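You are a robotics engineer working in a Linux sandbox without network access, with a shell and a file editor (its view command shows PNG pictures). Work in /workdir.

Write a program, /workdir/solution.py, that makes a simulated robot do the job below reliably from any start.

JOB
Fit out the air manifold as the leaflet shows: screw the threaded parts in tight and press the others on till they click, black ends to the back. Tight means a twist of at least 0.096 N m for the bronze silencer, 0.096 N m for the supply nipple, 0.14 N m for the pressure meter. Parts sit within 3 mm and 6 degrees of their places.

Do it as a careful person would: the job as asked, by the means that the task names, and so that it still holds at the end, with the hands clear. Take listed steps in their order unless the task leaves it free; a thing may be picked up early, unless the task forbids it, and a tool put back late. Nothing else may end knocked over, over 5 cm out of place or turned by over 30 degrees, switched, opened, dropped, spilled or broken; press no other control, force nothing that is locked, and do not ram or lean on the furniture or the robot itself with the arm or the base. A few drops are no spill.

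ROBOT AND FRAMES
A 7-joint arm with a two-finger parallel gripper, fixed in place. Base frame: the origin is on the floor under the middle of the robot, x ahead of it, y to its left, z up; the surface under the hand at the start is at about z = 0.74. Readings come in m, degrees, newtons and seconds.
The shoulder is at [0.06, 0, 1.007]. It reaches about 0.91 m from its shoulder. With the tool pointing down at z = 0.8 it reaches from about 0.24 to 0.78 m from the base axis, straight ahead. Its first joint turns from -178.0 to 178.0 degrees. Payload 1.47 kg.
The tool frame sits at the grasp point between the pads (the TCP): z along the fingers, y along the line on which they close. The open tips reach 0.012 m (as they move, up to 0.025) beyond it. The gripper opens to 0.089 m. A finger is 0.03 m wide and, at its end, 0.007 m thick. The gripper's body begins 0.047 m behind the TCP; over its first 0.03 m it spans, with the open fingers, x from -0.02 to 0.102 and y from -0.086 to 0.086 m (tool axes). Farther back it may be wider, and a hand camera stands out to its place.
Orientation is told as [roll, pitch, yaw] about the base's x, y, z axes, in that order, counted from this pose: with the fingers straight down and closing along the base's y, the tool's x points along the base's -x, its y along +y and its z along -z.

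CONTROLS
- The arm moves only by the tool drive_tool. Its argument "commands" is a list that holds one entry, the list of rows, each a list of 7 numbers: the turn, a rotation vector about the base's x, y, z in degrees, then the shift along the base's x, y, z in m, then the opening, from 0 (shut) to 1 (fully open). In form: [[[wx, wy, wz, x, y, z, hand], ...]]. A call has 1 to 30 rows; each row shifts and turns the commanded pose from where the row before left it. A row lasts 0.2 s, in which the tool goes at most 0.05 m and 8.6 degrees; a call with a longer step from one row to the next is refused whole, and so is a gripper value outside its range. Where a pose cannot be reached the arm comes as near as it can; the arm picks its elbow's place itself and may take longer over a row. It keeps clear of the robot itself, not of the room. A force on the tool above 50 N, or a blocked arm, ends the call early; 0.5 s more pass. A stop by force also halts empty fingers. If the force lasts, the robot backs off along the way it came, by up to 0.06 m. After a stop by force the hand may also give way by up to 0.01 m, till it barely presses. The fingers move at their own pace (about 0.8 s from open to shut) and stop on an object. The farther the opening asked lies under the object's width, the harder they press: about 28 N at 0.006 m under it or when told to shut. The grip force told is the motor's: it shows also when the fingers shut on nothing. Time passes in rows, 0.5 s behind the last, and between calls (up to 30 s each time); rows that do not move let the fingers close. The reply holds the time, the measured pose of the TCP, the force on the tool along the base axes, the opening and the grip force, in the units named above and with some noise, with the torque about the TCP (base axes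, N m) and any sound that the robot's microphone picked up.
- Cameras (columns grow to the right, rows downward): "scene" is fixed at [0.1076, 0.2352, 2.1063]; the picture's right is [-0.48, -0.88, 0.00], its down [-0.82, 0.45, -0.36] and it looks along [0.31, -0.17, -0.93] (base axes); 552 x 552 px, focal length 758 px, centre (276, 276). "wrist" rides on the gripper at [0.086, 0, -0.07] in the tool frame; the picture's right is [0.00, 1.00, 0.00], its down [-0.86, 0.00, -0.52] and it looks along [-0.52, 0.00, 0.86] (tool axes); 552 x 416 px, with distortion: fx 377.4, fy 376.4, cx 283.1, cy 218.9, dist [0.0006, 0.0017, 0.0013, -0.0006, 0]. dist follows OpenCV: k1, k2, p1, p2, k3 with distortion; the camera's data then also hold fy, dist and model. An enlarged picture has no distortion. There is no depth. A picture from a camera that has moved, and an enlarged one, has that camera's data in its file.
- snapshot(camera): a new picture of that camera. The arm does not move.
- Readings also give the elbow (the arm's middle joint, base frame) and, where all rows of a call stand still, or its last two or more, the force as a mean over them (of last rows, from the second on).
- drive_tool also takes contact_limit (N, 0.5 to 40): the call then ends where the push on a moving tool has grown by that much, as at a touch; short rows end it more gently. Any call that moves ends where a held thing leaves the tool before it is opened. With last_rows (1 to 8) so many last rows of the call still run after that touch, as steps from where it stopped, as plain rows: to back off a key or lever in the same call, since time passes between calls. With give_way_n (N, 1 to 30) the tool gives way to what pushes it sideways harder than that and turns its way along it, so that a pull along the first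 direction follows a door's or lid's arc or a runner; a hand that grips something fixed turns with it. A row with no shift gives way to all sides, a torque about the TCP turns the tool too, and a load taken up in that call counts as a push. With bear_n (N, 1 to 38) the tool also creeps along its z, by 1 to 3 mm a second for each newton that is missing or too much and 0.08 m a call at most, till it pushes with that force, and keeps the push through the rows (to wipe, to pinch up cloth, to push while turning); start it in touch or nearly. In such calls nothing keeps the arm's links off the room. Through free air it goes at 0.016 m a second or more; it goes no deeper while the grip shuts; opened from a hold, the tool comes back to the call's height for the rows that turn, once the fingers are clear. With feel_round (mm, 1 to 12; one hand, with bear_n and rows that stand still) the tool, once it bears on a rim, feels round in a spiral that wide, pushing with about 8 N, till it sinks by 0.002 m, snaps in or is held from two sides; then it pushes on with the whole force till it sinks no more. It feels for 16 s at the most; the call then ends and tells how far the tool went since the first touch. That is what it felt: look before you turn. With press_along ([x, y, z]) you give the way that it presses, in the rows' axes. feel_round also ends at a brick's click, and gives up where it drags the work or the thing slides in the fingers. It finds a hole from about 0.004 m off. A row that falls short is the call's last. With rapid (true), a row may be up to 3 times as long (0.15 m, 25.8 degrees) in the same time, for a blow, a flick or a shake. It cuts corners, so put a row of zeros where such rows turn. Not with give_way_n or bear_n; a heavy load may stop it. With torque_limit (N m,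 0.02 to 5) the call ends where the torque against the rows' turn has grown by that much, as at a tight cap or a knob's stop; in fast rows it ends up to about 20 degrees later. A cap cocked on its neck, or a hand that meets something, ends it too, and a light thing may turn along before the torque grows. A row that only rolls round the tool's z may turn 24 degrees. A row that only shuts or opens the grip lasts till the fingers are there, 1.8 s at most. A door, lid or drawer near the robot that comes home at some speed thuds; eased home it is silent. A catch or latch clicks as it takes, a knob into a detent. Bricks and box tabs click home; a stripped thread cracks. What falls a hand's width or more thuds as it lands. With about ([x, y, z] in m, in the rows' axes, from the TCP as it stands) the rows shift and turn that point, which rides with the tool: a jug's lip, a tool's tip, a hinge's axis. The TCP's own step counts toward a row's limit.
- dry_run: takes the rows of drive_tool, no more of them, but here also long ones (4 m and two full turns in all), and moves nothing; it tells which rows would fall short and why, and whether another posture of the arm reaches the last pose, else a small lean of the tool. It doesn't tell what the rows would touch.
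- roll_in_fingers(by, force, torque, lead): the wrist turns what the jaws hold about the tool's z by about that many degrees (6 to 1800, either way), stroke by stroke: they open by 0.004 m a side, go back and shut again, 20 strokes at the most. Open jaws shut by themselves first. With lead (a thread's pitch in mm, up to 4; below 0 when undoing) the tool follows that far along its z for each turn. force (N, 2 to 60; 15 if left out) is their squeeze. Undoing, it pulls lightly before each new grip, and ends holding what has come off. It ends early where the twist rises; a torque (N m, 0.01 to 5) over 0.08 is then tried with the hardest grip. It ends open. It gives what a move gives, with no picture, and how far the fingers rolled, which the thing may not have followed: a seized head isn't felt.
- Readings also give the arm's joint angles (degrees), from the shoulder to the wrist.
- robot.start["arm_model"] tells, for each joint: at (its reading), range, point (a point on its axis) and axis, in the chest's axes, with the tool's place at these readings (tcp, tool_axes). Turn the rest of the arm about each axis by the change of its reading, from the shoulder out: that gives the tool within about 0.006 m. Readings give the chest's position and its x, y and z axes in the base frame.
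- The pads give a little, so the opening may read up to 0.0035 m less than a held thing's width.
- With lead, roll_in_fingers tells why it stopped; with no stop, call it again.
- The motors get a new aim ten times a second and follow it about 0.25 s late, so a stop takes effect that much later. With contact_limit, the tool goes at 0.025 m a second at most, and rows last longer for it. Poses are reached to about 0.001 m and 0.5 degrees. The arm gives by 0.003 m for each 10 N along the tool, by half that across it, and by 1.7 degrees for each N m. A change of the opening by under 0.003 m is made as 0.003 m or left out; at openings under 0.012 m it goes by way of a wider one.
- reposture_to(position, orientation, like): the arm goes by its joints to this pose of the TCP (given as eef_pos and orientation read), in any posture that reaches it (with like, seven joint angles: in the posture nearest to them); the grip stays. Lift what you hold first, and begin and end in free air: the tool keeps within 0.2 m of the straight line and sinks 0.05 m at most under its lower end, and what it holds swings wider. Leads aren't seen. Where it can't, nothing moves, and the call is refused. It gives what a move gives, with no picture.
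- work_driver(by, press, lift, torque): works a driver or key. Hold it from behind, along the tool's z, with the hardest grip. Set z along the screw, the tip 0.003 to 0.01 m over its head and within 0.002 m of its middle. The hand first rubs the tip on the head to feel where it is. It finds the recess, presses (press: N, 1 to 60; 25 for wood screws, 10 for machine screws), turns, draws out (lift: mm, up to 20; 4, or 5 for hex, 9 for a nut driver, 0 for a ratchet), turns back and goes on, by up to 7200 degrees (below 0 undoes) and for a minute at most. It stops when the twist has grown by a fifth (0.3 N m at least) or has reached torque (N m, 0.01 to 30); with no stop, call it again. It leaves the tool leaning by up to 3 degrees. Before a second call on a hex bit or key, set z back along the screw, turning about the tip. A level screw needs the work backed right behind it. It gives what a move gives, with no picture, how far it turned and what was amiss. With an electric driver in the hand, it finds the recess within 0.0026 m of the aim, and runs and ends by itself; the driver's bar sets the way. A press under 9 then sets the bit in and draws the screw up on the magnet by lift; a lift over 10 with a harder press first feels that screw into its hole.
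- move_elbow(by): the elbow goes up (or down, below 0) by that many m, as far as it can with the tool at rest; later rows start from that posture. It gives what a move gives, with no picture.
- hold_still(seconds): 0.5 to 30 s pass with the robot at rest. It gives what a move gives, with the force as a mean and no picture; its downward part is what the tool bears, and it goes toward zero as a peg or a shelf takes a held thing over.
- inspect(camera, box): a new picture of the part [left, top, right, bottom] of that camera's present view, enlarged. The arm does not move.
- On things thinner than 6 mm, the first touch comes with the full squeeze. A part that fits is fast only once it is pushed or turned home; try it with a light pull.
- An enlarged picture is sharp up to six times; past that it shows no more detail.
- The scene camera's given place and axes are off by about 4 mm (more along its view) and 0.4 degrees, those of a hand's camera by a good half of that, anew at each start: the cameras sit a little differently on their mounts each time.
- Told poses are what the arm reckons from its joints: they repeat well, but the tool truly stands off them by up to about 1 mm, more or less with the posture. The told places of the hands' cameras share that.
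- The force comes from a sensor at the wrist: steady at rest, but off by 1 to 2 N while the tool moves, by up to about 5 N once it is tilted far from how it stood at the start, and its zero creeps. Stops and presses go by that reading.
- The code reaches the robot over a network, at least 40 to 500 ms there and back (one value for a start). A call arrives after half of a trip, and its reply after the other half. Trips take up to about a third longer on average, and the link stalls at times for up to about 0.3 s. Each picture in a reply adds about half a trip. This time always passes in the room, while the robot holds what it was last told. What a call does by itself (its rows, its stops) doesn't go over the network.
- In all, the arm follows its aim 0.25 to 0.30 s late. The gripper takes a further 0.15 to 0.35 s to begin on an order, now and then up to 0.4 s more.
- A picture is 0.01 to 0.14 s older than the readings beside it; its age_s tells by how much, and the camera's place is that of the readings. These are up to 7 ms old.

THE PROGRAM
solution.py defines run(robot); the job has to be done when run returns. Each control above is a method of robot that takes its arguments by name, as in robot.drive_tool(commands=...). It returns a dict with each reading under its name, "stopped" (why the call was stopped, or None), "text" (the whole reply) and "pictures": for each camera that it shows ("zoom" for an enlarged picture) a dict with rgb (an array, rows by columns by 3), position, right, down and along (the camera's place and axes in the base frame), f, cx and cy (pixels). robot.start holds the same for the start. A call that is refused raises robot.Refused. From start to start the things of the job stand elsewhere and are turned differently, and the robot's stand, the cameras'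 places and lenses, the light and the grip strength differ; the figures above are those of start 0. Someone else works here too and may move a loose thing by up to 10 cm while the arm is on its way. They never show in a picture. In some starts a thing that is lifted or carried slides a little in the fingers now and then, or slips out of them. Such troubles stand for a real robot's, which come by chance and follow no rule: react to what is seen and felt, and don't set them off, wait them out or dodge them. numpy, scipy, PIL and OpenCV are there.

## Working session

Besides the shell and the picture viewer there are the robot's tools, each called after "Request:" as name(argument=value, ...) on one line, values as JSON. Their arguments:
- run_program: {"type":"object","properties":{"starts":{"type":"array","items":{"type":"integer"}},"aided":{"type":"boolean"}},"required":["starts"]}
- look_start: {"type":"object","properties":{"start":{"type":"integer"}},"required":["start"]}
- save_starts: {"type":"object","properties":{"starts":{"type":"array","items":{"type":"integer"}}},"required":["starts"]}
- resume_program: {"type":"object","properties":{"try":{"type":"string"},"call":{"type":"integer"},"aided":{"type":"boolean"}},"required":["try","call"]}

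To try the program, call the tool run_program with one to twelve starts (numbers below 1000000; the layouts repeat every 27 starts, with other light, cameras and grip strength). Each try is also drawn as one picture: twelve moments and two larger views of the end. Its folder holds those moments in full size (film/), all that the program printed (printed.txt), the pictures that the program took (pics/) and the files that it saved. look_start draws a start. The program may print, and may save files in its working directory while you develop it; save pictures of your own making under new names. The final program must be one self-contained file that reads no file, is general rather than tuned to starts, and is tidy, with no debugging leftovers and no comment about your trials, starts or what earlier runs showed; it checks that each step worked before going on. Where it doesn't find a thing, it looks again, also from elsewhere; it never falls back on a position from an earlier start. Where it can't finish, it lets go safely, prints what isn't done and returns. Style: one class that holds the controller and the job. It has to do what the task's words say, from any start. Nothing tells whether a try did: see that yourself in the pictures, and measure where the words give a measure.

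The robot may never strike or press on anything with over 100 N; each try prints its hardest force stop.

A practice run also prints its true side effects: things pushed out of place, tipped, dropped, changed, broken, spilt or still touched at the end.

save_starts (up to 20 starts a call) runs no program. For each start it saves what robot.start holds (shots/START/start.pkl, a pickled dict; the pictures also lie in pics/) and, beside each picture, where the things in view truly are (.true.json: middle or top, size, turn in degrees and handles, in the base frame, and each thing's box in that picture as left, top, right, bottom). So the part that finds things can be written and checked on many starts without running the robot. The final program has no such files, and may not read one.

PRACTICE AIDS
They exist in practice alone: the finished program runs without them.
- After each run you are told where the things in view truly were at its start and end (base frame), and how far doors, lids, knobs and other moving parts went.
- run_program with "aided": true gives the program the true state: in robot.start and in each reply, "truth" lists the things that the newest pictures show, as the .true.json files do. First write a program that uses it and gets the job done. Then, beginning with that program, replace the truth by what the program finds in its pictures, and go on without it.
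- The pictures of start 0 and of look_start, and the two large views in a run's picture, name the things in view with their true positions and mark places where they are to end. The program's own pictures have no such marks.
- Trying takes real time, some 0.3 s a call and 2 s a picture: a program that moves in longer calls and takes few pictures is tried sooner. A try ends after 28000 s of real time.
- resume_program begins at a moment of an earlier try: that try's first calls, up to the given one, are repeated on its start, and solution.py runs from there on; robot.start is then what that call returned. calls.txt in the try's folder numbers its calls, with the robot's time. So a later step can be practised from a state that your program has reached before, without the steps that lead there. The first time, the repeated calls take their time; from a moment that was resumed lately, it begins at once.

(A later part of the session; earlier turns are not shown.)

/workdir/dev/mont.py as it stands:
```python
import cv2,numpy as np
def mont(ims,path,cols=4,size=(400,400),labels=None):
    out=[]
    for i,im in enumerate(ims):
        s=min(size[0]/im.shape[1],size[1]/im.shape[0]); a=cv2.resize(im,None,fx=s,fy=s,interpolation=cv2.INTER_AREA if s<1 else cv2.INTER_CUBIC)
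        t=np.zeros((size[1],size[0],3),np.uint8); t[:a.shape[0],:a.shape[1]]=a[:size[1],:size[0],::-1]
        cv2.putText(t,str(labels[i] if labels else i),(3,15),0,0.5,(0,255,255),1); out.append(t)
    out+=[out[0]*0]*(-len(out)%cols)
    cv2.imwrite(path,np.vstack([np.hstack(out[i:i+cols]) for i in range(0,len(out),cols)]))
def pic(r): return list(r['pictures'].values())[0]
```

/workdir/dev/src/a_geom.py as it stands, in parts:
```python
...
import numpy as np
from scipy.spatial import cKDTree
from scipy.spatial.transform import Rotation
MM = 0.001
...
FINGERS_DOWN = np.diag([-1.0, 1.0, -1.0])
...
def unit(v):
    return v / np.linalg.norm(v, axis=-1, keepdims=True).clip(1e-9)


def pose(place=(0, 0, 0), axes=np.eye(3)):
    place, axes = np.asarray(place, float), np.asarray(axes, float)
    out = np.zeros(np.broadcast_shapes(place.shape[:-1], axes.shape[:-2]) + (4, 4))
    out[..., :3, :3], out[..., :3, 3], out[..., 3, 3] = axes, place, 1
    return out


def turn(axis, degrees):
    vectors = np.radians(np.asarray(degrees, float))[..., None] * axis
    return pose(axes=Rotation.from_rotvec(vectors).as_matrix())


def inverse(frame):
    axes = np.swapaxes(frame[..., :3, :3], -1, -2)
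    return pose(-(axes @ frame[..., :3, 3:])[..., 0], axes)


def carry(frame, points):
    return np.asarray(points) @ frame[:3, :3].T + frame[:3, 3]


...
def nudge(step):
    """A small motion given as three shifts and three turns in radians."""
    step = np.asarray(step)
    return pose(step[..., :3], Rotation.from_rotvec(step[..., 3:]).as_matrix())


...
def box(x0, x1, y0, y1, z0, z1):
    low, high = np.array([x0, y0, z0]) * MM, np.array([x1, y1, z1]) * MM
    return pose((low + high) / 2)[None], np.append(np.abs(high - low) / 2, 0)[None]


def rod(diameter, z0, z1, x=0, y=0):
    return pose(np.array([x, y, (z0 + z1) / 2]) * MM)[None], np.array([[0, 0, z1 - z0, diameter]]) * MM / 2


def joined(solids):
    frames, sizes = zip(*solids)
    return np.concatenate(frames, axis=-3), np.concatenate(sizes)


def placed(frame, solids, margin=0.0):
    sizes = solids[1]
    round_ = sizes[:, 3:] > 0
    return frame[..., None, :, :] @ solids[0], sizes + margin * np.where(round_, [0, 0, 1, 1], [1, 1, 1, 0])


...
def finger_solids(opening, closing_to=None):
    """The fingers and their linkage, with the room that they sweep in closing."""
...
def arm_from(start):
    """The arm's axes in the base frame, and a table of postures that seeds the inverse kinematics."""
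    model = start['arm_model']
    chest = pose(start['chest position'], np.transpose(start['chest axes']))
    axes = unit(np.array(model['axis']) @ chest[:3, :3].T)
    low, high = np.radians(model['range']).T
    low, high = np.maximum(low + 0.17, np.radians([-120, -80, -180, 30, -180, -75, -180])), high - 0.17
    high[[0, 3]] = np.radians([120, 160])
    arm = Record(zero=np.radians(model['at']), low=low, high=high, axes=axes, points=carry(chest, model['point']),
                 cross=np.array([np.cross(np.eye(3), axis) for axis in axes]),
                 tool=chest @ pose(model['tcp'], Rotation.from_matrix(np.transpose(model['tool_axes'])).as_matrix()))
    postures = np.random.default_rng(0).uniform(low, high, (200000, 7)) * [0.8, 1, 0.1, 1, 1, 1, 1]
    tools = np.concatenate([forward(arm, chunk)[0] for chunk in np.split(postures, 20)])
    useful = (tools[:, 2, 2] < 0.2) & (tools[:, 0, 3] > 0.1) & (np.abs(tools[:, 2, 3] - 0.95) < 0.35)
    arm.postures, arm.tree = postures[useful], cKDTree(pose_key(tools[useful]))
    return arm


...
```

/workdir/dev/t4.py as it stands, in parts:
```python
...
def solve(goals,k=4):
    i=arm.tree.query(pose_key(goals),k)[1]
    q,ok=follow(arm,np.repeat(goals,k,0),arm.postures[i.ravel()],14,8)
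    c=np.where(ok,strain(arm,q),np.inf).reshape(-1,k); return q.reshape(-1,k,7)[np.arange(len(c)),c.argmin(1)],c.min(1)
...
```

View /workdir/tmp/a.png

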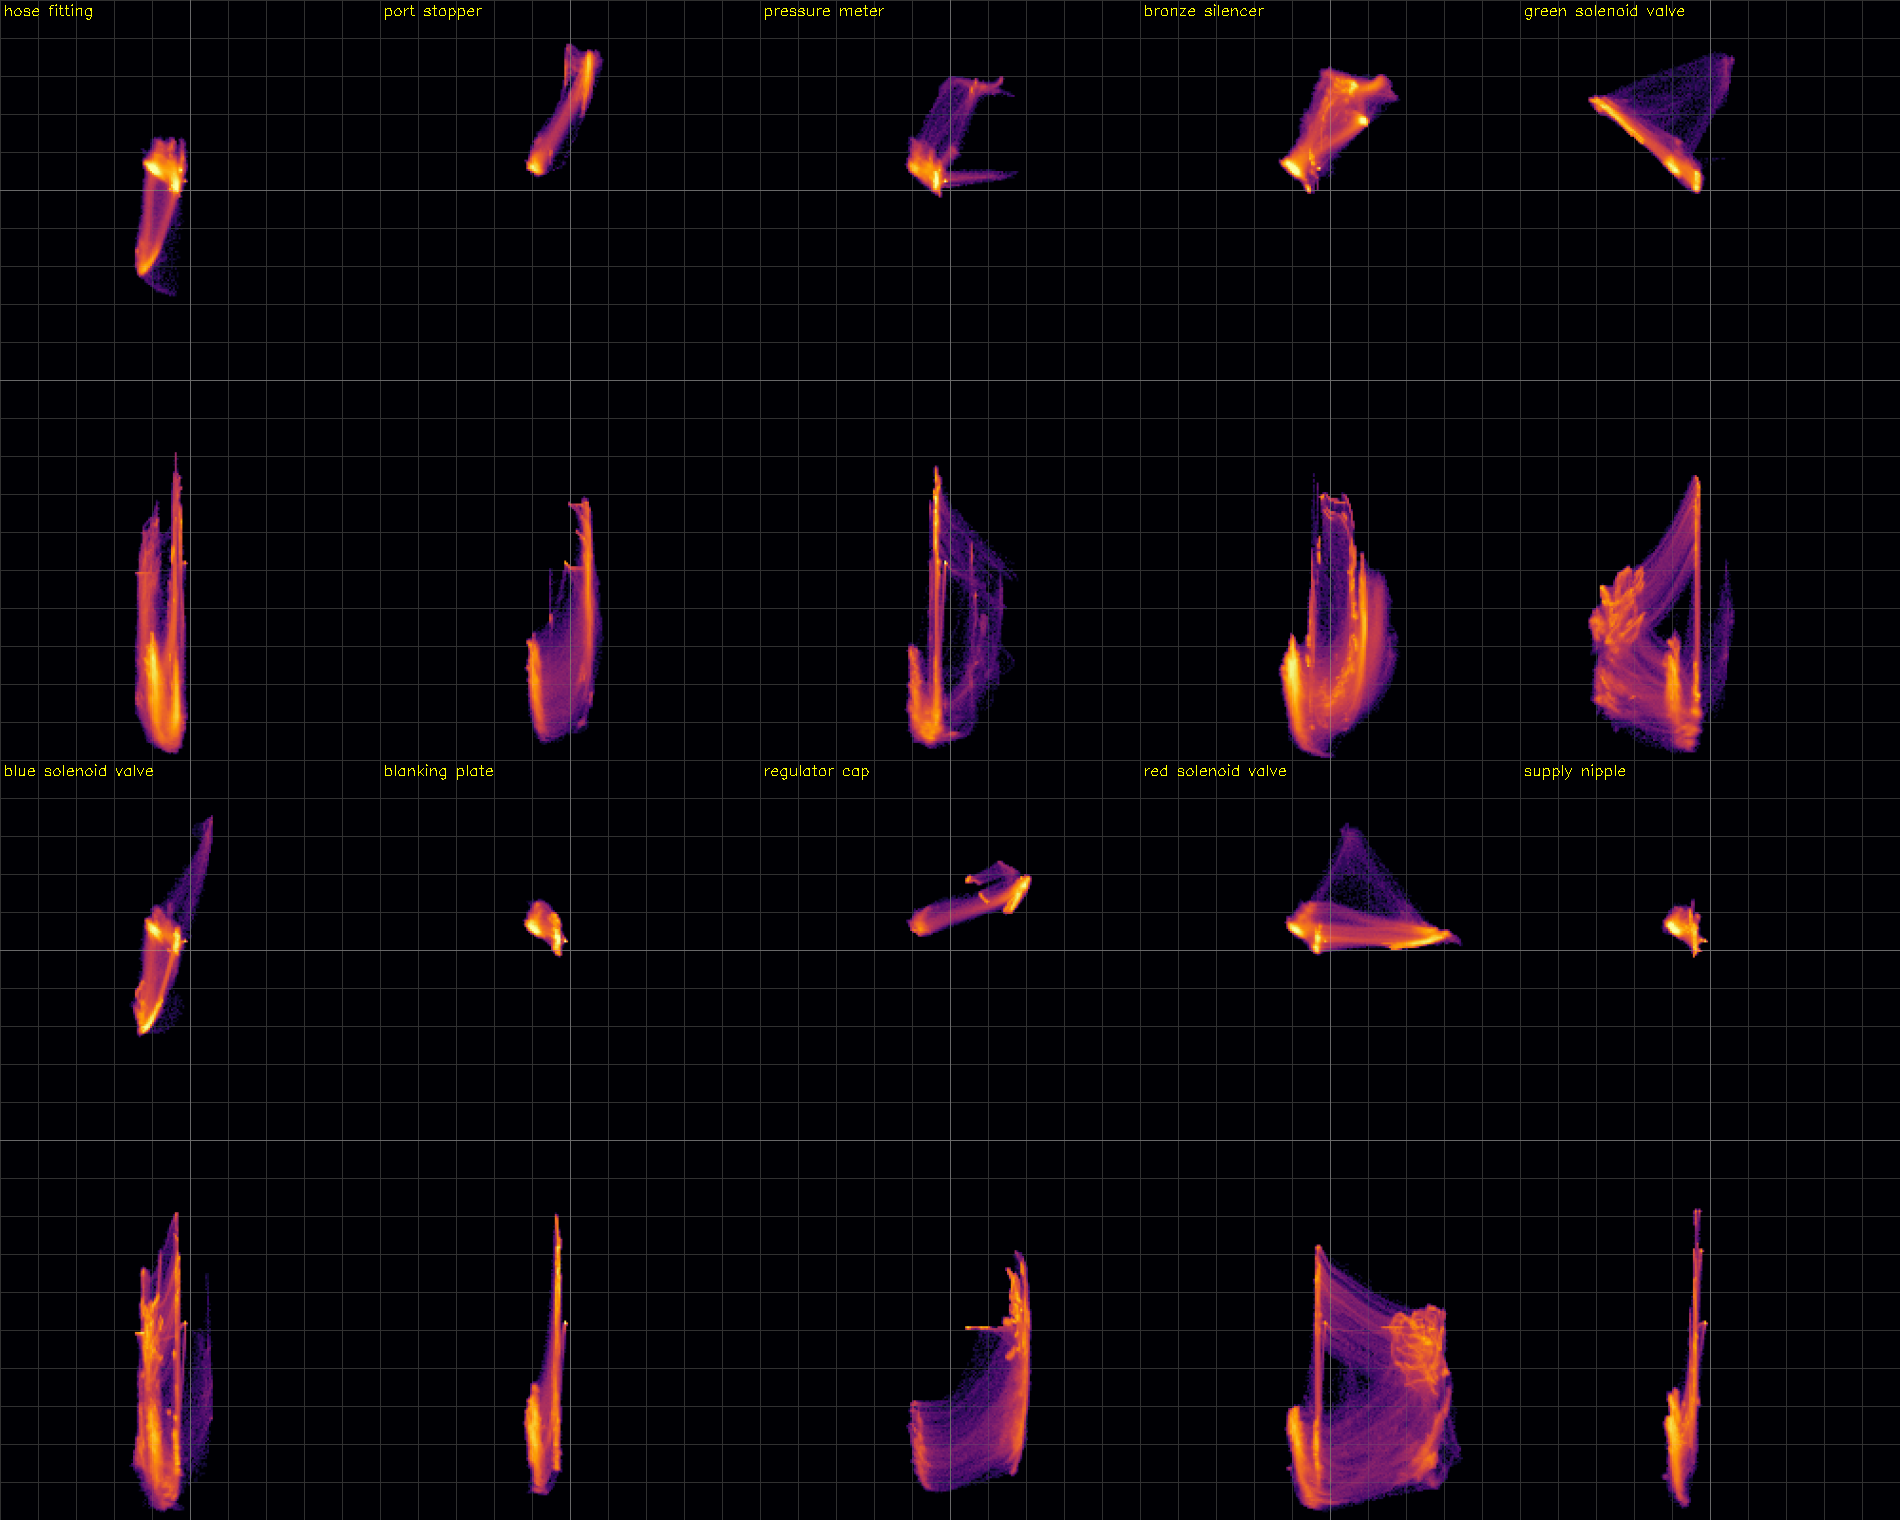

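```bash
cd /workdir/dev/src; cat > b_models.py <<'E'
from a_geom import *
#---


# ---------------------------------------------------------------- what things look like (sizes in mm)

def ring(colour, diameter, z0, z1, x=0, y=0, top=None, sides=24):
    """An upright cylinder, cone or hexagon; the diameter is taken over its corners."""
    turns = np.radians(np.arange(sides) * 360 / sides)
    circle = np.stack([np.cos(turns), np.sin(turns), 0 * turns], axis=1) / 2
    top = diameter if top is None else top
    return Record(colour=colour, low=(circle * diameter + [x, y, z0]) * MM, high=(circle * top + [x, y, z1]) * MM,
                  solid=rod((diameter + top) / 2 * np.cos(np.pi / sides / 2), z0, z1, x, y))


def slab(colour, x0, x1, y0, y1, z0, z1):
    low, high = (np.array([[x0, y0, z], [x1, y0, z], [x1, y1, z], [x0, y1, z]]) * MM for z in (z0, z1))
    return Record(colour=colour, low=low, high=high, solid=box(x0, x1, y0, y1, z0, z1))


def hole(diameter, x, y):
    return ring('shade', diameter, 0, 0.05, x, y, sides=16)


def model(spacing, *pieces):
    """Points along the edges of convex pieces, each with its direction and the two faces that meet there."""
    samples = []
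    for number, piece in enumerate(pieces):
        low, high = piece.low, piece.high
        low_next, high_next = np.roll(low, -1, axis=0), np.roll(high, -1, axis=0)
        sides = unit(np.cross(unit(low_next - low), unit(high - low)))
        up = np.tile(Z, (len(low), 1))
        for edges in ((low, low_next, sides, -up), (high, high_next, sides, up),
                      (low, high, sides, np.roll(sides, 1, axis=0))):
            for a, b, face, other in zip(*edges):
                length = np.linalg.norm(b - a)
                count = int(length / (spacing * MM) + 1) * (length > 0.4 * MM)
                samples += [[*(a + (b - a) * (k + 0.5) / count), *unit(b - a), *face, *other, length / count, number]
                            for k in range(count)]
    samples = np.array(samples)
    corners = np.concatenate([ends for piece in pieces for ends in (piece.low, piece.high)])
    return Record(points=samples[:, :3], tangents=samples[:, 3:6], faces=samples[:, 6:12].reshape(-1, 2, 3),
                  lengths=samples[:, 12], piece=samples[:, 13].astype(int), pieces=pieces, corners=corners,
                  colours=np.array([piece.colour for piece in pieces]), solids=joined(p.solid for p in pieces),
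                  middle=(corners.min(axis=0) + corners.max(axis=0)) / 2, size=np.ptp(corners, axis=0).max())


def valve_model(colour):
    return model(3.5, slab(colour, -31, 31, -12, 12, 0, 32), slab('black', 7, 31, -11, 11, 32, 50),
                 slab('white', -19, 19, 12, 12.1, 16, 28), slab('white', -19, 19, -12.1, -12, 16, 28),
                 ring('yellow', 6, 32, 34, x=-22, sides=8))


STATIONS = {'red': 63, 'green': 21, 'blue': -21, 'white': -63}
THREADED_HOLES = {'meter': [(-30, 122)], 'silencer': [(37, -110), (-37, -110)], 'nipple': [(0, -141)]}
CAP_STEM = (34, 120)
WIDE_HOLES = [(27, 74), (27, 28), (27, -14), (27, -70)]
NARROW_HOLES = [(-27, 72), (-27, 26), (-27, -20), (-27, -66)]

MANIFOLD = model(
    7, slab('white', -55, 55, -86, 86, -32, 0), slab('grey', -55, 55, -158, -86, -32, 0),
    slab('grey', -55, 55, 86, 152, -32, 0), slab('plain', -62, 62, -178, 178, -36, -32), ring('grey', 10, 0, 12, *CAP_STEM),
    *[slab(colour, -23, -15, y - 13, y + 13, 0, 0.05) for colour, y in STATIONS.items() if colour != 'white'],
    *[ring('brass', d, 0, 5.5, x, y, sides=12) for y in STATIONS.values() for d, x in ((9, 2), (6, 38))],
    *[hole(10.6, -38, y) for y in STATIONS.values()],
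    *[hole(12.4, x, y) for holes in THREADED_HOLES.values() for x, y in holes])
HOLDER = model(7, slab('white', -50, 50, -96, 96, -18, 0), *[hole(13.2, x, y) for x, y in WIDE_HOLES],
               *[hole(11.4, x, y) for x, y in NARROW_HOLES])
LEAFLET = model(15, slab('white', 0, 3, -210, 210, 0, 297))

MODELS = dict(
    meter=model(3, ring('black', 40, 9, 29), ring('white', 36, 29, 29.1), ring('brass', 12, -9, 0, sides=16),
                ring('brass', 16, 0, 9, sides=6)),
    silencer=model(2, ring('brass', 21.9, 0, 13, sides=6), ring('brass', 17, 13, 36, top=13.5),
                   ring('brass', 12, -9, 0)),
    nipple=model(2, ring('grey', 21.9, 0, 13, sides=6), ring('grey', 13, 13, 21, sides=16),
                 ring('grey', 10, 21, 25, sides=16), ring('grey', 12, 25, 35, sides=16), ring('grey', 12, -9, 0, sides=16)),
    cap=model(3, ring('orange', 30, 0, 24)),
    red=valve_model('red'), green=valve_model('green'), blue=valve_model('blue'),
    blank=model(3, slab('white', -31, 31, -12, 12, 0, 18), slab('black', 15, 29, -9, 9, 18, 18.1)),
    fitting=model(2, ring('blue', 14, 16, 21), ring('black', 16, 0, 16), ring('grey', 10, -8.5, 0, sides=16),
                  ring('grey', 7, -10, -8.5, top=10, sides=16)),
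    stopper=model(2, ring('yellow', 16, 0, 18), ring('yellow', 10, -8.5, 0, sides=16),
                  ring('yellow', 7, -10, -8.5, top=10, sides=16)))
E
cat > c_vision.py <<'E'
from b_models import *
#---


# ---------------------------------------------------------------- pictures

MAT_COLOUR = np.array([70.0, 84.0, 75.0])
HUES = dict(red=(2, 14, 0.17), orange=(34, 12, 0.22), brass=(66, 26, 0.2), yellow=(77, 14, 0.4),
            green=(142, 16, 0.28), blue=(245, 28, 0.15))


def ramp(values, zero, one):
    return np.clip((values - zero) / (one - zero), 0, 1)


def tones(rgb):
    """Brightness, redness and yellowness."""
    red, green, blue = np.moveaxis(rgb, -1, 0)
    value = np.maximum(np.maximum(red, green), blue)
    return value, (red - green) / (value + 12), (green - blue) / (value + 12)


def likeness(colour, rgb):
    """From 0 to 1, how well pixels pass for a colour."""
    value, a, b = tones(rgb)
    strength = np.hypot(a, b)
    if colour in HUES:
        hue, width, least = HUES[colour]
        off = np.abs((np.degrees(np.arctan2(b, a)) - hue + 180) % 360 - 180)
        return ramp(off, 1.5 * width, width) * ramp(strength, 0.75 * least, 1.25 * least)
    neutral = ramp(strength, 0.2, 0.12) * ramp(-a, 0.11, 0.05)
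    if colour == 'white':
        return neutral * ramp(value, 65, 115)
    if colour == 'black':
        return np.maximum(neutral * ramp(value, 105, 70), ramp(value, 28, 18))
    return neutral if colour == 'grey' else ramp(strength, 0.35, 0.25)


def contrast(colour, inner, outer):
    """How much two sets of pixels differ, for an edge with that colour on its inner side."""
    red, green, blue = np.moveaxis(outer - inner, -1, 0)
    light = (red + green + blue) / 3
    change = np.sqrt(0.3 * light ** 2 + 2 * (red - green) ** 2 + (green - blue) ** 2)
    return change * (light > 0) if colour == 'shade' else change


def edge_evidence(colour, inner, outer):
    level = (tones(inner)[0] + tones(outer)[0]) / 2
    alike = 0 if colour in ('shade', 'plain') else likeness(colour, outer)
    return likeness(colour, inner) * (1 - 0.5 * alike) * ramp(contrast(colour, inner, outer) / (level + 20), 0.03, 0.16)


def mat_gains(pictures):
    """The factors that give the bench mat, which fills most of a wide picture, its usual colour."""
    pixels = np.concatenate([picture['rgb'][::4, ::4].reshape(-1, 3) for picture in pictures]).astype(float)
    return MAT_COLOUR / np.median(pixels[pixels[:, 1] > 1.08 * pixels[:, 0]], axis=0)


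def view_of(picture, gains, mount=np.eye(4), hand=None):
    """A picture with its camera; `mount` corrects the camera's told place and `hand` is what blocks its sight."""
    axes = Rotation.from_matrix(np.transpose([picture['right'], picture['down'], picture['along']])).as_matrix()
    focal, centre = np.array([picture['f'], picture.get('fy', picture['f'])]), np.array([picture['cx'], picture['cy']]) - 0.5
    rgb = picture['rgb']
    if picture.get('dist') is not None:
        matrix = np.array([[focal[0], 0, centre[0]], [0, focal[1], centre[1]], [0, 0, 1]])
        rgb = cv2.undistort(rgb, matrix, np.array(picture['dist']))
    rgb = cv2.GaussianBlur(np.float32(rgb * gains), (0, 0), 0.7)
    return Record(rgb=rgb, frame=pose(picture['position'], axes) @ mount, focal=focal, centre=centre, hand=hand)


def project(view, points):
    local = (points - view.frame[:3, 3]) @ view.frame[:3, :3]
    return local[..., :2] / local[..., 2:].clip(0.01) * view.focal + view.centre


def rays(view, pixels):
    flat = (pixels - view.centre) / view.focal
    return np.concatenate([flat, np.ones_like(flat[..., :1])], axis=-1) @ view.frame[:3, :3].T


def on_level(view, pixel, heights):
    ray = rays(view, np.asarray(pixel, float))
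    return view.frame[:3, 3] + ray * ((heights - view.frame[2, 3]) / ray[..., 2])[..., None]


def in_picture(view, pixels, border=2):
    return np.all((pixels > border) & (pixels < np.array(view.rgb.shape[1::-1]) - 1 - border), axis=-1)


def first_hits(eyes, points, solids):
    """How far in front of each point the line of sight enters each solid; minus infinity where it misses it."""
    frames, sizes = solids
    axes = np.float32(frames[:, :3, :3].transpose(1, 2, 0).reshape(3, -1))
    start = (np.float32(points) @ axes).reshape(len(points), 3, -1) - np.float32(inverse(frames)[:, :3, 3].T * -1)
    way = (np.float32(unit(points - eyes)) @ axes).reshape(start.shape) + np.float32(1e-9)
    half, radius = np.float32(sizes[:, :3] + sizes[:, 3:] * [1, 1, 0]).T, np.float32(sizes[:, 3])
    middle, span = -start / way, half / np.abs(way)
    enter, leave = (middle - span).max(axis=1), (middle + span).min(axis=1)
    flat = way[:, 0] ** 2 + way[:, 1] ** 2
    middle = -(start[:, 0] * way[:, 0] + start[:, 1] * way[:, 1]) / flat
    square = middle ** 2 - (start[:, 0] ** 2 + start[:, 1] ** 2 - radius ** 2) / flat
    span = np.where(radius > 0, np.sqrt(square.clip(0)), np.inf)
    enter, leave = np.maximum(enter, middle - span), np.minimum(leave, middle + span)
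    return np.where(enter < leave, -enter, -np.inf)


def in_sight(view, points, others=None):
    """Which points lie in the picture, with neither the hand nor the other solids before them."""
    seen = in_picture(view, project(view, points))
    for solids in (view.hand, others):
        if solids is not None and seen.any():
            seen[seen] = first_hits(view.frame[:3, 3], points[seen], solids).max(axis=1) < 0.7 * MM
    return seen


def outline(shape, frames, view):
    """For each pose of a model, the edge points that show as a border of their colour.

    Returns the pose's and the point's number, the point in the base frame, and the direction out of its piece."""
    eyes = (inverse(frames) @ view.frame[:, 3])[:, :3]
    facing = [eyes @ face.T > np.sum(face * shape.points, axis=1) for face in shape.faces.transpose(1, 0, 2)]
    which, index = np.nonzero(facing[0] != facing[1])
    points, own = shape.points[index], shape.piece[index]
    out = unit(np.cross(points - eyes[which], shape.tangents[index]))
    out *= np.sign(np.sum(out * shape.faces[index].sum(axis=1), axis=1))[:, None]
    hits = first_hits(eyes[which], points + 0.3 * MM * out, shape.solids)
    hits[np.arange(len(own)), own] = -np.inf
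    merges = (shape.colours[:, None] == shape.colours)[own] & (hits > -np.inf)
    keep = ~np.any(merges | (hits > 1.2 * MM), axis=1)
    which, axes = which[keep], frames[which[keep], :3, :3]
    return which, index[keep], (axes @ points[keep, :, None])[..., 0] + frames[which, :3, 3], (axes @ out[keep, :, None])[..., 0]


def colours_at(view, points):
    pixels = np.float32(project(view, points))
    return cv2.remap(view.rgb, pixels[..., 0], pixels[..., 1], cv2.INTER_LINEAR, borderMode=cv2.BORDER_REPLICATE)


def find_edges(shape, frame, view, reach, others=None):
    """Looks across the model's outline, up to `reach` either way, for the edges that the picture shows."""
    _, index, points, out = outline(shape, frame[None], view)
    seen = in_sight(view, points, others)
    if seen.sum() < 5:
        return None
    index, points, out = index[seen], points[seen], out[seen]
    pixel = np.linalg.norm(points - view.frame[:3, 3], axis=1) / view.focal[0]
    pitch = np.maximum(reach / 6, 0.6 * pixel)
    steps = np.arange(-9, 10)
    profile = colours_at(view, points[:, None] + (pitch[:, None] * steps)[..., None] * out[:, None])
    evidence, slope = np.zeros((2, len(points), 13))
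    colours = shape.colours[shape.piece[index]]
    for colour in set(colours):
        rows = profile[colours == colour]
        evidence[colours == colour] = edge_evidence(colour, rows[:, :-6], rows[:, 6:])
        slope[colours == colour] = contrast(colour, rows[:, 2:-4], rows[:, 4:-2])
    inner = slope[:, 1:-1]
    peaks = (inner >= slope[:, :-2]) & (inner > slope[:, 2:])
    merit = peaks * evidence[:, 1:-1] * np.sqrt(inner / slope.max(axis=1, keepdims=True).clip(1e-6))
    best = (merit * np.exp(-(steps[4:-4] / 6) ** 2)).argmax(axis=1)
    before, top, after = (slope[np.arange(len(points)), best + k] for k in range(3))
    offsets = (best - 5 + (0.5 * (after - before) / (2 * top - before - after).clip(1e-6)).clip(-0.5, 0.5)) * pitch
    return Record(points=points, out=out, offsets=offsets, pitch=pitch, index=index,
                  merit=merit[np.arange(len(points)), best], lengths=shape.lengths[index])


def fit(shape, frame, views, spread, reaches=(3, 2, 1.2, 0.8), axes=np.eye(3), others=None, calibrate=False):
    """Moves a model till its outline lies on the pictures' edges.

    `spread` tells how far it may be off along and about the given axes (mm, degrees). With `calibrate` the
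    camera's mount is corrected as well. Returns the pose, the share of the outline that is confirmed, the
    confirmed length less a charge for the rest, and the mount's correction."""
    units = np.repeat([MM, np.radians(1)], 3)
    prior = (np.append(spread, np.repeat([3, 0.4], 3) if calibrate else np.full(6, 1e-4)) * np.tile(units, 2)) ** -2.0
    total, mount, share, gain = np.zeros(12), np.eye(4), 0.0, 0.0
    for reach in reaches:
        centre, rows, found = carry(frame, shape.middle), [], []
        for view in views:
            view = Record(**{**vars(view), 'frame': view.frame @ mount})
            edges = find_edges(shape, frame, view, reach * MM, others)
            if edges:
                found.append(edges)
                rows.append(np.hstack([edges.out @ axes, np.cross(edges.points - centre, edges.out) @ axes,
                                       -edges.out @ view.frame[:3, :3], np.zeros_like(edges.out)]))
                rows[-1][:, 9:] = -np.cross(edges.points - view.frame[:3, 3], edges.out) @ view.frame[:3, :3]
        if not found:
            break
        rows = np.concatenate(rows)
        offsets, pitch, merit, lengths = (np.concatenate([getattr(edges, name) for edges in found])
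                                          for name in ('offsets', 'pitch', 'merit', 'lengths'))
        weights = merit / (pitch + 0.1 * MM) ** 2 * min(1, 30 * len(found) / len(rows))
        step = np.zeros(12)
        for scale in (4, 2.5, 1.5, 1.5):
            robust = weights / (1 + ((offsets - rows @ step) / (scale * pitch)) ** 2) ** 2
            step = np.linalg.solve(rows.T @ (rows * robust[:, None]) + np.diag(prior),
                                   rows.T @ (robust * offsets) - prior * total)
        total += step
        about = pose(centre, axes)
        frame, mount = about @ nudge(step[:6]) @ inverse(about) @ frame, mount @ nudge(step[6:])
        confirmed = ramp(merit, 0.1, 0.5) * ramp(np.abs(offsets - rows @ step) / np.maximum(pitch, 0.25 * MM), 3, 1.5)
        share, gain = confirmed @ lengths / lengths.sum(), (confirmed - 0.45) @ lengths / len(found)
    return Record(frame=frame, share=share, gain=gain, mount=mount)


def guesses(shape, frames, view, slack, count=3):
    """The likeliest few of many poses of a model, each moved level by up to `slack` to where it suits best."""
    middle = carry(frames[0], shape.middle)
    scale = view.focal[0] / np.linalg.norm(middle - view.frame[:3, 3])
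    step = max(1.0, 0.025 * shape.size * scale)
    play = int(slack * scale / step + 1)
    half = int(1.1 * shape.size * scale / step) + play
    corner = project(view, middle) - half * step
    blurred = cv2.blur(view.rgb, (int(step) | 1,) * 2)
    grid = np.float32(np.moveaxis(np.mgrid[:2 * half + 1, :2 * half + 1][::-1], 0, -1) * step + corner)
    ways = np.float32([[np.cos(a), np.sin(a)] for a in np.arange(12) * np.pi / 6])
    shifted = np.array([cv2.remap(blurred, grid + 1.5 * step * way, None, cv2.INTER_LINEAR) for way in np.float32(ways)])
    seen = in_sight(view, on_level(view, grid[::3, ::3].reshape(-1, 2), middle[2])).reshape(len(grid[::3]), -1)
    seen = cv2.resize(np.float32(seen), grid.shape[:2], interpolation=cv2.INTER_NEAREST)
    names, numbers = np.unique(shape.colours, return_inverse=True)
    maps = np.array([(edge_evidence(name, np.roll(shifted, 6, axis=0), shifted) - 0.35) * seen for name in names], np.float32)
    windows = np.lib.stride_tricks.sliding_window_view(maps, (2 * play + 1,) * 2, axis=(2, 3))
    which, index, points, out = outline(shape, frames, view)
    pixels = project(view, points)
    across = project(view, points + MM * out) - pixels
    way = np.rint(np.arctan2(across[:, 1], across[:, 0]) * 6 / np.pi).astype(int) % 12
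    column, row = np.rint((pixels - corner) / step - play).astype(int).clip(0, windows.shape[2] - 1).T
    votes = windows[numbers[shape.piece[index]], way, row, column].reshape(len(which), -1)
    scores = csr_matrix((np.float32(shape.lengths[index]), (which, np.arange(len(which)))), (len(frames), len(which))) @ votes
    chosen = []
    for k in np.argsort(-scores.max(axis=1)):
        if all(np.abs(frames[k, :3, :3] - other[:3, :3]).max() > 0.4 for other in chosen):
            centre = carry(frames[k], shape.middle)
            shift = (np.array(divmod(scores[k].argmax(), 2 * play + 1))[::-1] - play) * step
            chosen.append(pose(on_level(view, project(view, centre) + shift, centre[2]) - centre) @ frames[k])
            if len(chosen) == count:
                break
    return chosen
E
sed -i 's/^from scipy.spatial import cKDTree/from scipy.sparse import csr_matrix\nfrom scipy.spatial import cKDTree/' a_geom.py
cd ..; cat > vt.py <<'E'
import sys; sys.path.insert(0,'/workdir/dev/src')
from c_vision import *
import pickle,time
from mont import mont,pic
S=(1,3,5,8,9,10,11,14,17,23,24,26)
NAMES={'pressure meter':'meter','bronze silencer':'silencer','supply nipple':'nipple','regulator cap':'cap','red solenoid valve':'red','green solenoid valve':'green','blue solenoid valve':'blue','blanking plate':'blank','hose fitting':'fitting','port stopper':'stopper'}
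def tool(r): return pose(r['eef_pos'],Rotation.from_euler('xyz',r['orientation'],degrees=True).as_matrix()@FINGERS_DOWN)
def load(s,mount=np.eye(4)):
    th,L=pickle.load(open(f'/workdir/runs/008_start{s}/log.pkl','rb'))
    g=mat_gains([pic(l[1]) for l in L if l[0]=='survey'])
    V=[(l[0],view_of(pic(l[1]),g,mount,placed(tool(l[2]),finger_solids(l[2]['grip_width'])))) for l in L[1:]]
    return th,L,V
def draw(view,items,zoom=1,reach=1,crop=None,others=None):
    im=(view.rgb*1.3).clip(0,255).astype(np.uint8)
    im=cv2.resize(im,None,fx=zoom,fy=zoom,interpolation=cv2.INTER_CUBIC)
    for shape,frame in items:
        e=find_edges(shape,frame,view,reach*MM,others)
        if not e: continue
        for u,m,o,p in zip((project(view,e.points)+.5)*zoom-.5,e.merit,e.offsets,e.pitch):
            cv2.circle(im,(int(u[0]*16),int(u[1]*16)),20,(0,255,255) if m>0.3 and abs(o)<2*max(p,.25*MM) else (255,0,255),-1,cv2.LINE_AA,4)
    if crop is not None:
        shape,frame=items[0]; u=(project(view,carry(frame,shape.corners))+.5)*zoom
        c=(u.min(0)+u.max(0))/2; h=np.ptp(u,axis=0).max()*crop/2
        im=cv2.getRectSubPix(im,(int(2*h),int(2*h)),tuple(map(float,c)))
    return im
E
cat > v4.py <<'E'
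from vt import *
ims=[]
for s in S:
    th,L,V=load(s)
    print(s,pic(L[1][1])['dist'],pic(L[1][1])['f'],(inverse(tool(L[1][2]))@V[0][1].frame)[:3,3].round(4))
    if s in(5,17,23):
        for t,v in [x for x in V if x[0]=='survey'][1:2]+[x for x in V if x[0]=='fixture'][1:2]:
            ims.append((v.rgb*1.3).clip(0,255).astype(np.uint8))
            ims.append((np.dstack([likeness(c,v.rgb) for c in('grey','white','black')])*255).astype(np.uint8))
            ims.append((sum(likeness(c,v.rgb)[...,None]*np.array(k) for c,k in dict(red=(1,0,0),green=(0,1,0),blue=(0,0,1),orange=(1,.5,0),brass=(.5,.5,0),yellow=(.5,.5,1)).items()).clip(0,1)*255).astype(np.uint8))
mont(ims,'/workdir/tmp/a.png',6,(320,241))
E
python v4.py
```

```text
1 [ 0.0006  0.0017  0.0013 -0.0006  0.    ] 377.4 [ 0.0842 -0.0004 -0.0716]
3 [ 0.0006  0.0017  0.0013 -0.0006  0.    ] 377.4 [ 0.0845  0.0004 -0.0713]
5 [ 0.0006  0.0017  0.0013 -0.0006  0.    ] 377.4 [ 0.0866 -0.001  -0.0712]
8 [ 0.0006  0.0017  0.0013 -0.0006  0.    ] 377.4 [ 0.0843  0.0002 -0.0715]
9 [ 0.0006  0.0017  0.0013 -0.0006  0.    ] 377.4 [ 0.0846 -0.0003 -0.0711]
10 [ 0.0006  0.0017  0.0013 -0.0006  0.    ] 377.4 [ 0.086   0.0011 -0.0712]
11 [ 0.0006  0.0017  0.0013 -0.0006  0.    ] 377.4 [ 0.0862  0.0009 -0.0712]
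14 [ 0.0006  0.0017  0.0013 -0.0006  0.    ] 377.4 [ 0.0849  0.0009 -0.0711]
17 [ 0.0006  0.0017  0.0013 -0.0006  0.    ] 377.4 [ 0.0856 -0.0011 -0.0711]
23 [ 0.0006  0.0017  0.0013 -0.0006  0.    ] 377.4 [ 0.0841 -0.0006 -0.0714]
24 [ 0.0006  0.0017  0.0013 -0.0006  0.    ] 377.4 [ 0.0846  0.001  -0.0715]
26 [ 0.0006  0.0017  0.0013 -0.0006  0.    ] 377.4 [ 0.0869  0.0009 -0.0712]
```

View /workdir/tmp/a.png

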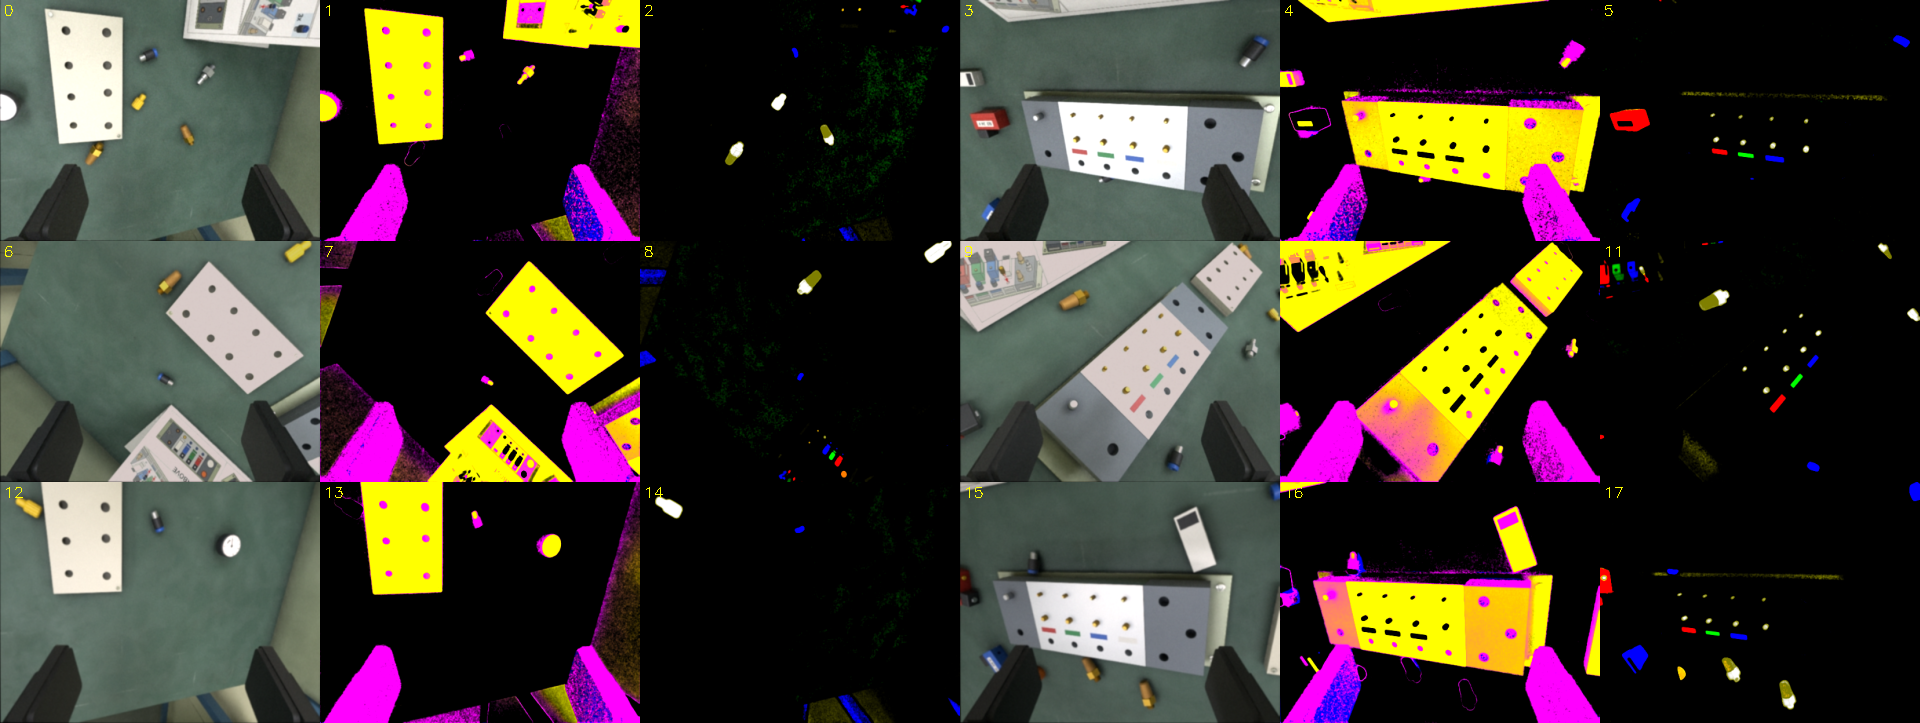

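```bash
cd /workdir/dev/src; sed -i 's/green=(142, 16, 0.28)/green=(142, 16, 0.31)/' c_vision.py
cat >> c_vision.py <<'E'


def spots(view, colour, radius, level):
    """The pixels at the middle of patches of a colour that are at least about that large."""
    size = radius * view.focal[0] / np.linalg.norm(on_level(view, view.centre, level) - view.frame[:3, 3])
    shrink = max(1.0, size / 2.5)
    small = cv2.resize(view.rgb, None, fx=1 / shrink, fy=1 / shrink, interpolation=cv2.INTER_AREA)
    mask = np.float32(likeness(colour, small))
    cover = cv2.GaussianBlur(mask, (0, 0), 0.8 * size / shrink) + 0.3 * cv2.GaussianBlur(mask, (0, 0), 2 * size / shrink)
    rows, columns = np.nonzero((cover > 0.42) & (cover == cv2.dilate(cover, np.ones((9, 9)))))
    pixels = (np.stack([columns, rows], axis=1)[np.argsort(-cover[rows, columns])] + 0.5) * shrink - 0.5
    apart = [k for k, pixel in enumerate(pixels) if np.all(np.linalg.norm(pixels[:k] - pixel, axis=1) > 1.5 * size)]
    return pixels[apart]


def poses_at(view, pixel, rests, anchor, yaw_step):
    """The resting poses, turned every way, with the anchor point where that pixel shows it."""
    frames = (turn(Z, np.arange(0, 360, yaw_step))[:, None] @ rests).reshape(-1, 4, 4)
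    anchors = (frames @ np.append(anchor, 1))[:, :3]
    return pose(on_level(view, pixel, anchors[:, 2]) - anchors) @ frames


def find_fixture(shape, views, rest, colour, radius, anchor, slack):
    """The best match for a large thing that stands on the bench."""
    fits, coarse = [], shape.size / MM / 25
    for view in views:
        for pixel in spots(view, colour, radius, carry(rest, anchor)[2])[:4]:
            for frame in guesses(shape, poses_at(view, pixel, rest[None], anchor, 4), view, slack, 2):
                fits.append(fit(shape, frame, [view], (30, 30, 3, 0.3, 0.3, 8), (coarse, coarse / 2, 3)))
    fits = [fit(shape, found.frame, views, (9, 9, 5, 0.3, 0.3, 3), (6, 3, 2))
            for found in sorted(fits, key=lambda found: -found.gain)[:3]]
    return max(fits, key=lambda found: found.gain, default=None)
E
cd ..; cat > v5.py <<'E'
from vt import *
ims=[];out={}
for s in S:
    th,L,V=load(s); t0=time.time()
    sv=[v for t,v in V if t=='survey']; fx=[v for t,v in V if t=='fixture']
    m=find_fixture(MANIFOLD,sv,pose([0,0,.776]),'green',4*MM,np.array([-19,21,0])*MM,0.01)
    h=find_fixture(HOLDER,sv,pose([0,0,.758]),'white',35*MM,np.zeros(3),0.06)
    sc=L[0][1]['pictures']['scene']; sc=view_of(sc,mat_gains([sc]))
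    l=find_fixture(LEAFLET,[sc],pose([0,0,.74])@turn(Y,26.8),'white',90*MM,LEAFLET.middle,0.12)
    c=fit(MANIFOLD,m.frame,sv+fx,(3,3,3,.2,.2,1),(3,2,1.2,.8,.8),calibrate=True)
    f=lambda r:f'{r.frame[:3,3].round(4)} {np.degrees(np.arctan2(r.frame[1,0],r.frame[0,0])):.2f} sh {r.share:.2f}'
    print(s,f'{time.time()-t0:.1f}s M',f(c),'H',f(h),'L',f(l),[(t['centre'],t['yaw']) for t in L[0][1]['truth'] if 'leaf' in t['name']][:1])
    print('    mount',(c.mount[:3,3]*1e3).round(2),Rotation.from_matrix(c.mount[:3,:3]).as_rotvec(degrees=True).round(2),'true place',((inverse(tool(L[1][2]))@V[0][1].frame@c.mount)[:3,3]*1e3).round(1))
    out[s]=(c.frame,h.frame,l.frame,c.mount)
    for v in fx+sv: v.frame=v.frame@c.mount
    if s in (1,8,17): ims+=[draw(fx[1],[(MANIFOLD,c.frame),(HOLDER,h.frame)],2),draw(fx[2],[(MANIFOLD,c.frame),(HOLDER,h.frame)],2),draw(sc,[(LEAFLET,l.frame)],2,6)]
pickle.dump(out,open('fix.pkl','wb'))
mont(ims,'/workdir/tmp/a.png',3,(640,482))
E
python v5.py
```

```text
Traceback (most recent call last):
  File "/workdir/dev/v5.py", line 6, in <module>
    m=find_fixture(MANIFOLD,sv,pose([0,0,.776]),'green',4*MM,np.array([-19,21,0])*MM,0.01)
  File "/workdir/dev/src/c_vision.py", line 264, in find_fixture
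    for frame in guesses(shape, poses_at(view, pixel, rest[None], anchor, 4), view, slack, 2):
                 ~~~~~~~^^^^^^^^^^^^^^^^^^^^^^^^^^^^^^^^^^^^^^^^^^^^^^^^^^^^^^^^^^^^^^^^^^^^^
  File "/workdir/dev/src/c_vision.py", line 215, in guesses
    shifted = np.array([cv2.remap(blurred, grid + 1.5 * step * way, None, cv2.INTER_LINEAR) for way in np.float32(ways)])
                        ~~~~~~~~~^^^^^^^^^^^^^^^^^^^^^^^^^^^^^^^^^^^^^^^^^^^^^^^^^^^^^^^^^^
cv2.error: OpenCV(4.12.0) /io/opencv/modules/imgproc/src/imgwarp.cpp:1821: error: (-215:Assertion failed) ((map1.type() == CV_32FC2 || map1.type() == CV_16SC2) && map2.empty()) || (map1.type() == CV_32FC1 && map2.type() == CV_32FC1) in function 'remap'
```

View /workdir/tmp/a.png

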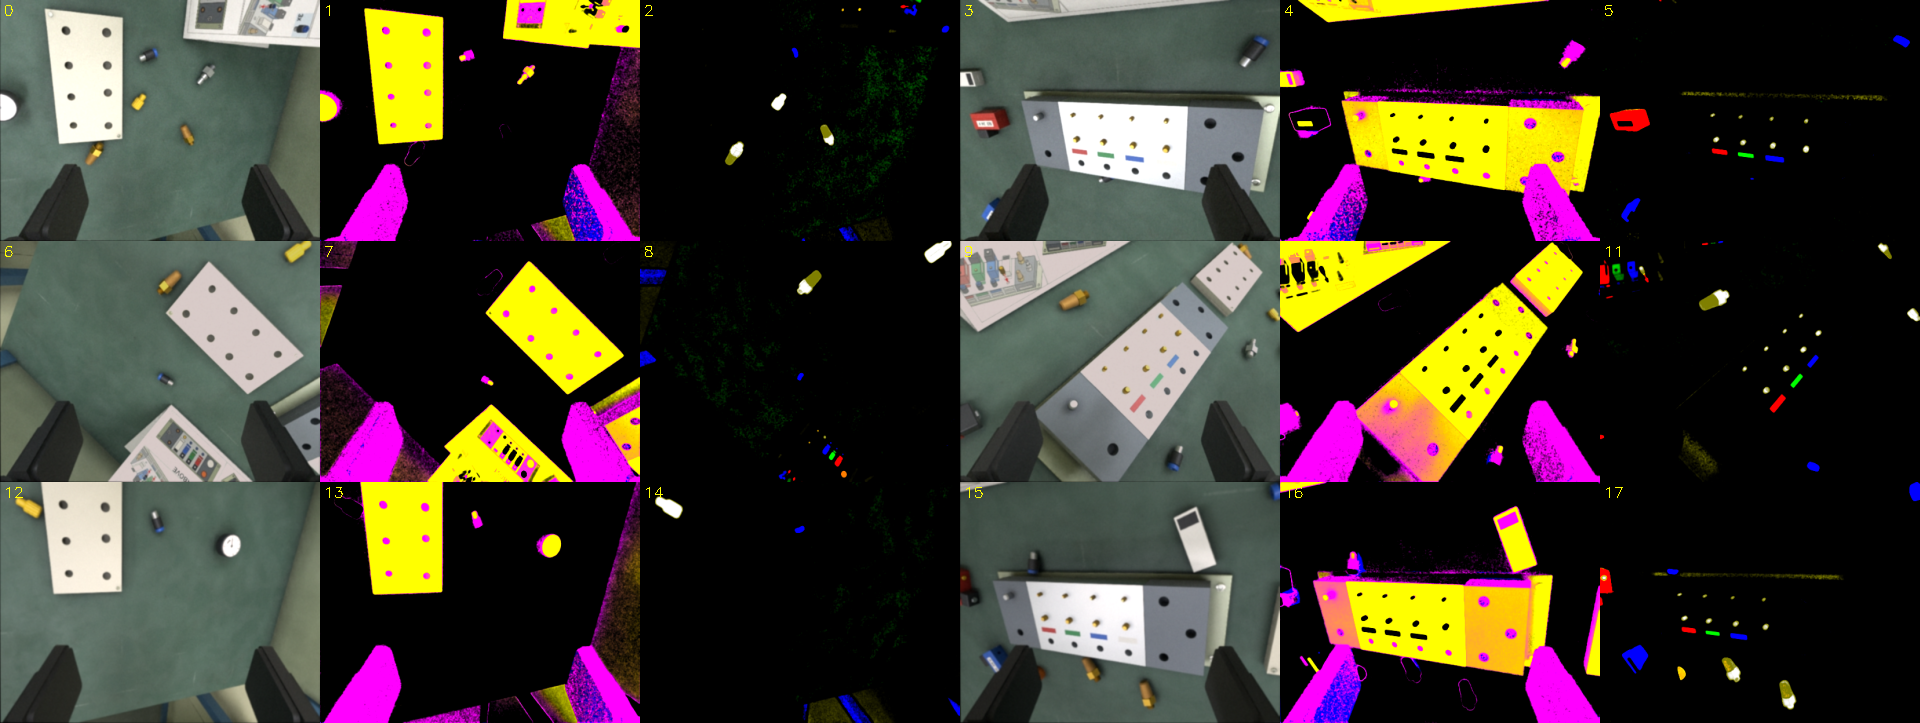

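```bash
cd /workdir/dev; python - <<'E'
p='src/c_vision.py'; s=open(p).read()
s=s.replace("""    grid = np.float32(np.moveaxis(np.mgrid[:2 * half + 1, :2 * half + 1][::-1], 0, -1) * step + corner)
    ways = np.float32([[np.cos(a), np.sin(a)] for a in np.arange(12) * np.pi / 6])
    shifted = np.array([cv2.remap(blurred, grid + 1.5 * step * way, None, cv2.INTER_LINEAR) for way in np.float32(ways)])
""","""    grid = np.moveaxis(np.mgrid[:2 * half + 1, :2 * half + 1][::-1], 0, -1) * step + corner
    shifted = np.array([sample(blurred, grid + 1.5 * step * np.array([np.cos(way), np.sin(way)]))
                        for way in np.arange(12) * np.pi / 6])
""")
s=s.replace("""def colours_at(view, points):
    pixels = np.float32(project(view, points))
    return cv2.remap(view.rgb, pixels[..., 0], pixels[..., 1], cv2.INTER_LINEAR, borderMode=cv2.BORDER_REPLICATE)
""","""def sample(rgb, pixels):
    return cv2.remap(rgb, *np.float32(np.moveaxis(pixels, -1, 0)), cv2.INTER_LINEAR, borderMode=cv2.BORDER_REPLICATE)
""")
s=s.replace("colours_at(view, points[:, None] + (pitch[:, None] * steps)[..., None] * out[:, None])","sample(view.rgb, project(view, points[:, None] + (pitch[:, None] * steps)[..., None] * out[:, None]))")
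open(p,'w').write(s)
E
python v5.py
```

```text
1 1.9s M [0.6147 0.0488 0.7761] 0.03 sh 0.86 H [ 0.6194 -0.2754  0.7572] 0.05 sh 0.87 L [0.7834 0.0944 0.7349] 9.55 sh 0.73 []
    mount [-4.27 -0.94 -1.92] [ 0.05  0.05 -0.11] true place [ 86.   -4.7 -72.7]
3 1.9s M [0.6156 0.0989 0.7756] -0.06 sh 0.82 H [ 0.6167 -0.2229  0.7583] -0.06 sh 0.93 L [0.8146 0.1196 0.7458] 1.10 sh 1.00 []
    mount [-0.17 -0.33  0.42] [-0.03 -0.17  0.05] true place [ 84.6   0.3 -70.8]
5 1.7s M [0.5644 0.0512 0.7759] -0.02 sh 0.90 H [ 0.5663 -0.2753  0.7503] 0.13 sh 0.69 L [0.9228 1.9401 0.74  ] 158.52 sh 0.69 []
    mount [-0.71 -1.61 -5.98] [-0.09  0.04 -0.06] true place [ 91.1  -1.7 -75.5]
8 1.8s M [0.6177 0.0499 0.7754] 0.00 sh 0.84 H [ 0.6191 -0.272   0.7594] -0.17 sh 0.74 L [0.7745 0.0655 0.7408] 1.22 sh 0.70 []
    mount [-1.19 -1.56 -2.64] [ 0.23 -0.01 -0.17] true place [ 87.  -1. -73.]
9 1.7s M [ 0.6172 -0.0507  0.7763] -0.06 sh 0.84 H [ 0.6145 -0.3717  0.7617] 0.01 sh 0.97 L [0.79   0.0063 0.7421] -3.11 sh 0.76 []
    mount [-1.71 -1.21  2.13] [-0.1   0.01  0.02] true place [ 84.6  -2.  -68.6]
10 1.7s M [0.616 0.051 0.776] -0.02 sh 0.83 H [ 0.6172 -0.2732  0.7542] 0.05 sh 0.83 L [ 0.754  -0.0032  0.7406] -4.81 sh 0.63 [([0.86, -0.009, 0.873], -94.0)]
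    mount [ 0.93  1.04 -1.99] [-0.05  0.01 -0.08] true place [ 86.2   2.  -73.4]
11 1.6s M [0.6171 0.0504 0.7767] -0.05 sh 0.85 H [ 0.6129 -0.2714  0.7601] -0.10 sh 0.89 L [0.8089 0.0091 0.7432] 4.43 sh 0.77 []
    mount [3.03 1.11 2.04] [0.18 0.11 0.01] true place [ 84.2   3.9 -70. ]
14 2.0s M [0.6163 0.0998 0.7761] 0.00 sh 0.84 H [ 0.6179 -0.2246  0.7561] -0.09 sh 0.92 L [0.7924 0.0837 0.7383] 5.65 sh 0.74 []
    mount [-0.49 -2.55 -1.48] [-0.17 -0.08  0.08] true place [ 87.9   0.4 -71.1]
17 1.7s M [ 0.5667 -0.0018  0.7758] -0.07 sh 0.85 H [ 0.566  -0.3257  0.7525] -0.01 sh 0.80 L [ 0.7441 -0.0772  0.7446] 1.22 sh 0.74 [([0.84, -0.08, 0.873], -89.0)]
    mount [-0.01  0.36 -1.91] [-0.42  0.01  0.13] true place [ 86.3  -1.1 -72.9]
23 2.1s M [0.5646 0.0982 0.7768] 0.01 sh 0.87 H [ 0.5642 -0.2224  0.7616] 0.13 sh 0.86 L [0.7528 0.1544 0.7411] -0.93 sh 0.66 []
    mount [-0.18  1.16  1.11] [ 0.11  0.08 -0.28] true place [ 82.5  -0.8 -71. ]
24 1.8s M [0.6168 0.0495 0.7766] 0.05 sh 0.83 H [ 0.6172 -0.2715  0.7599] -0.15 sh 0.90 L [0.7692 0.1088 0.7406] -2.60 sh 0.73 []
    mount [-0.84  0.58  1.59] [-0.06  0.12 -0.18] true place [ 83.3   0.2 -70.4]
26 1.9s M [0.5661 0.0506 0.7764] -0.11 sh 0.90 H [ 0.5659 -0.2695  0.7595] -0.19 sh 0.87 L [0.7229 0.0384 0.7371] -2.10 sh 0.73 [([0.824, 0.032, 0.873], -92.0)]
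    mount [-0.85  0.78  1.  ] [-0.12  0.1  -0.16] true place [ 85.7   0.1 -70.7]
```

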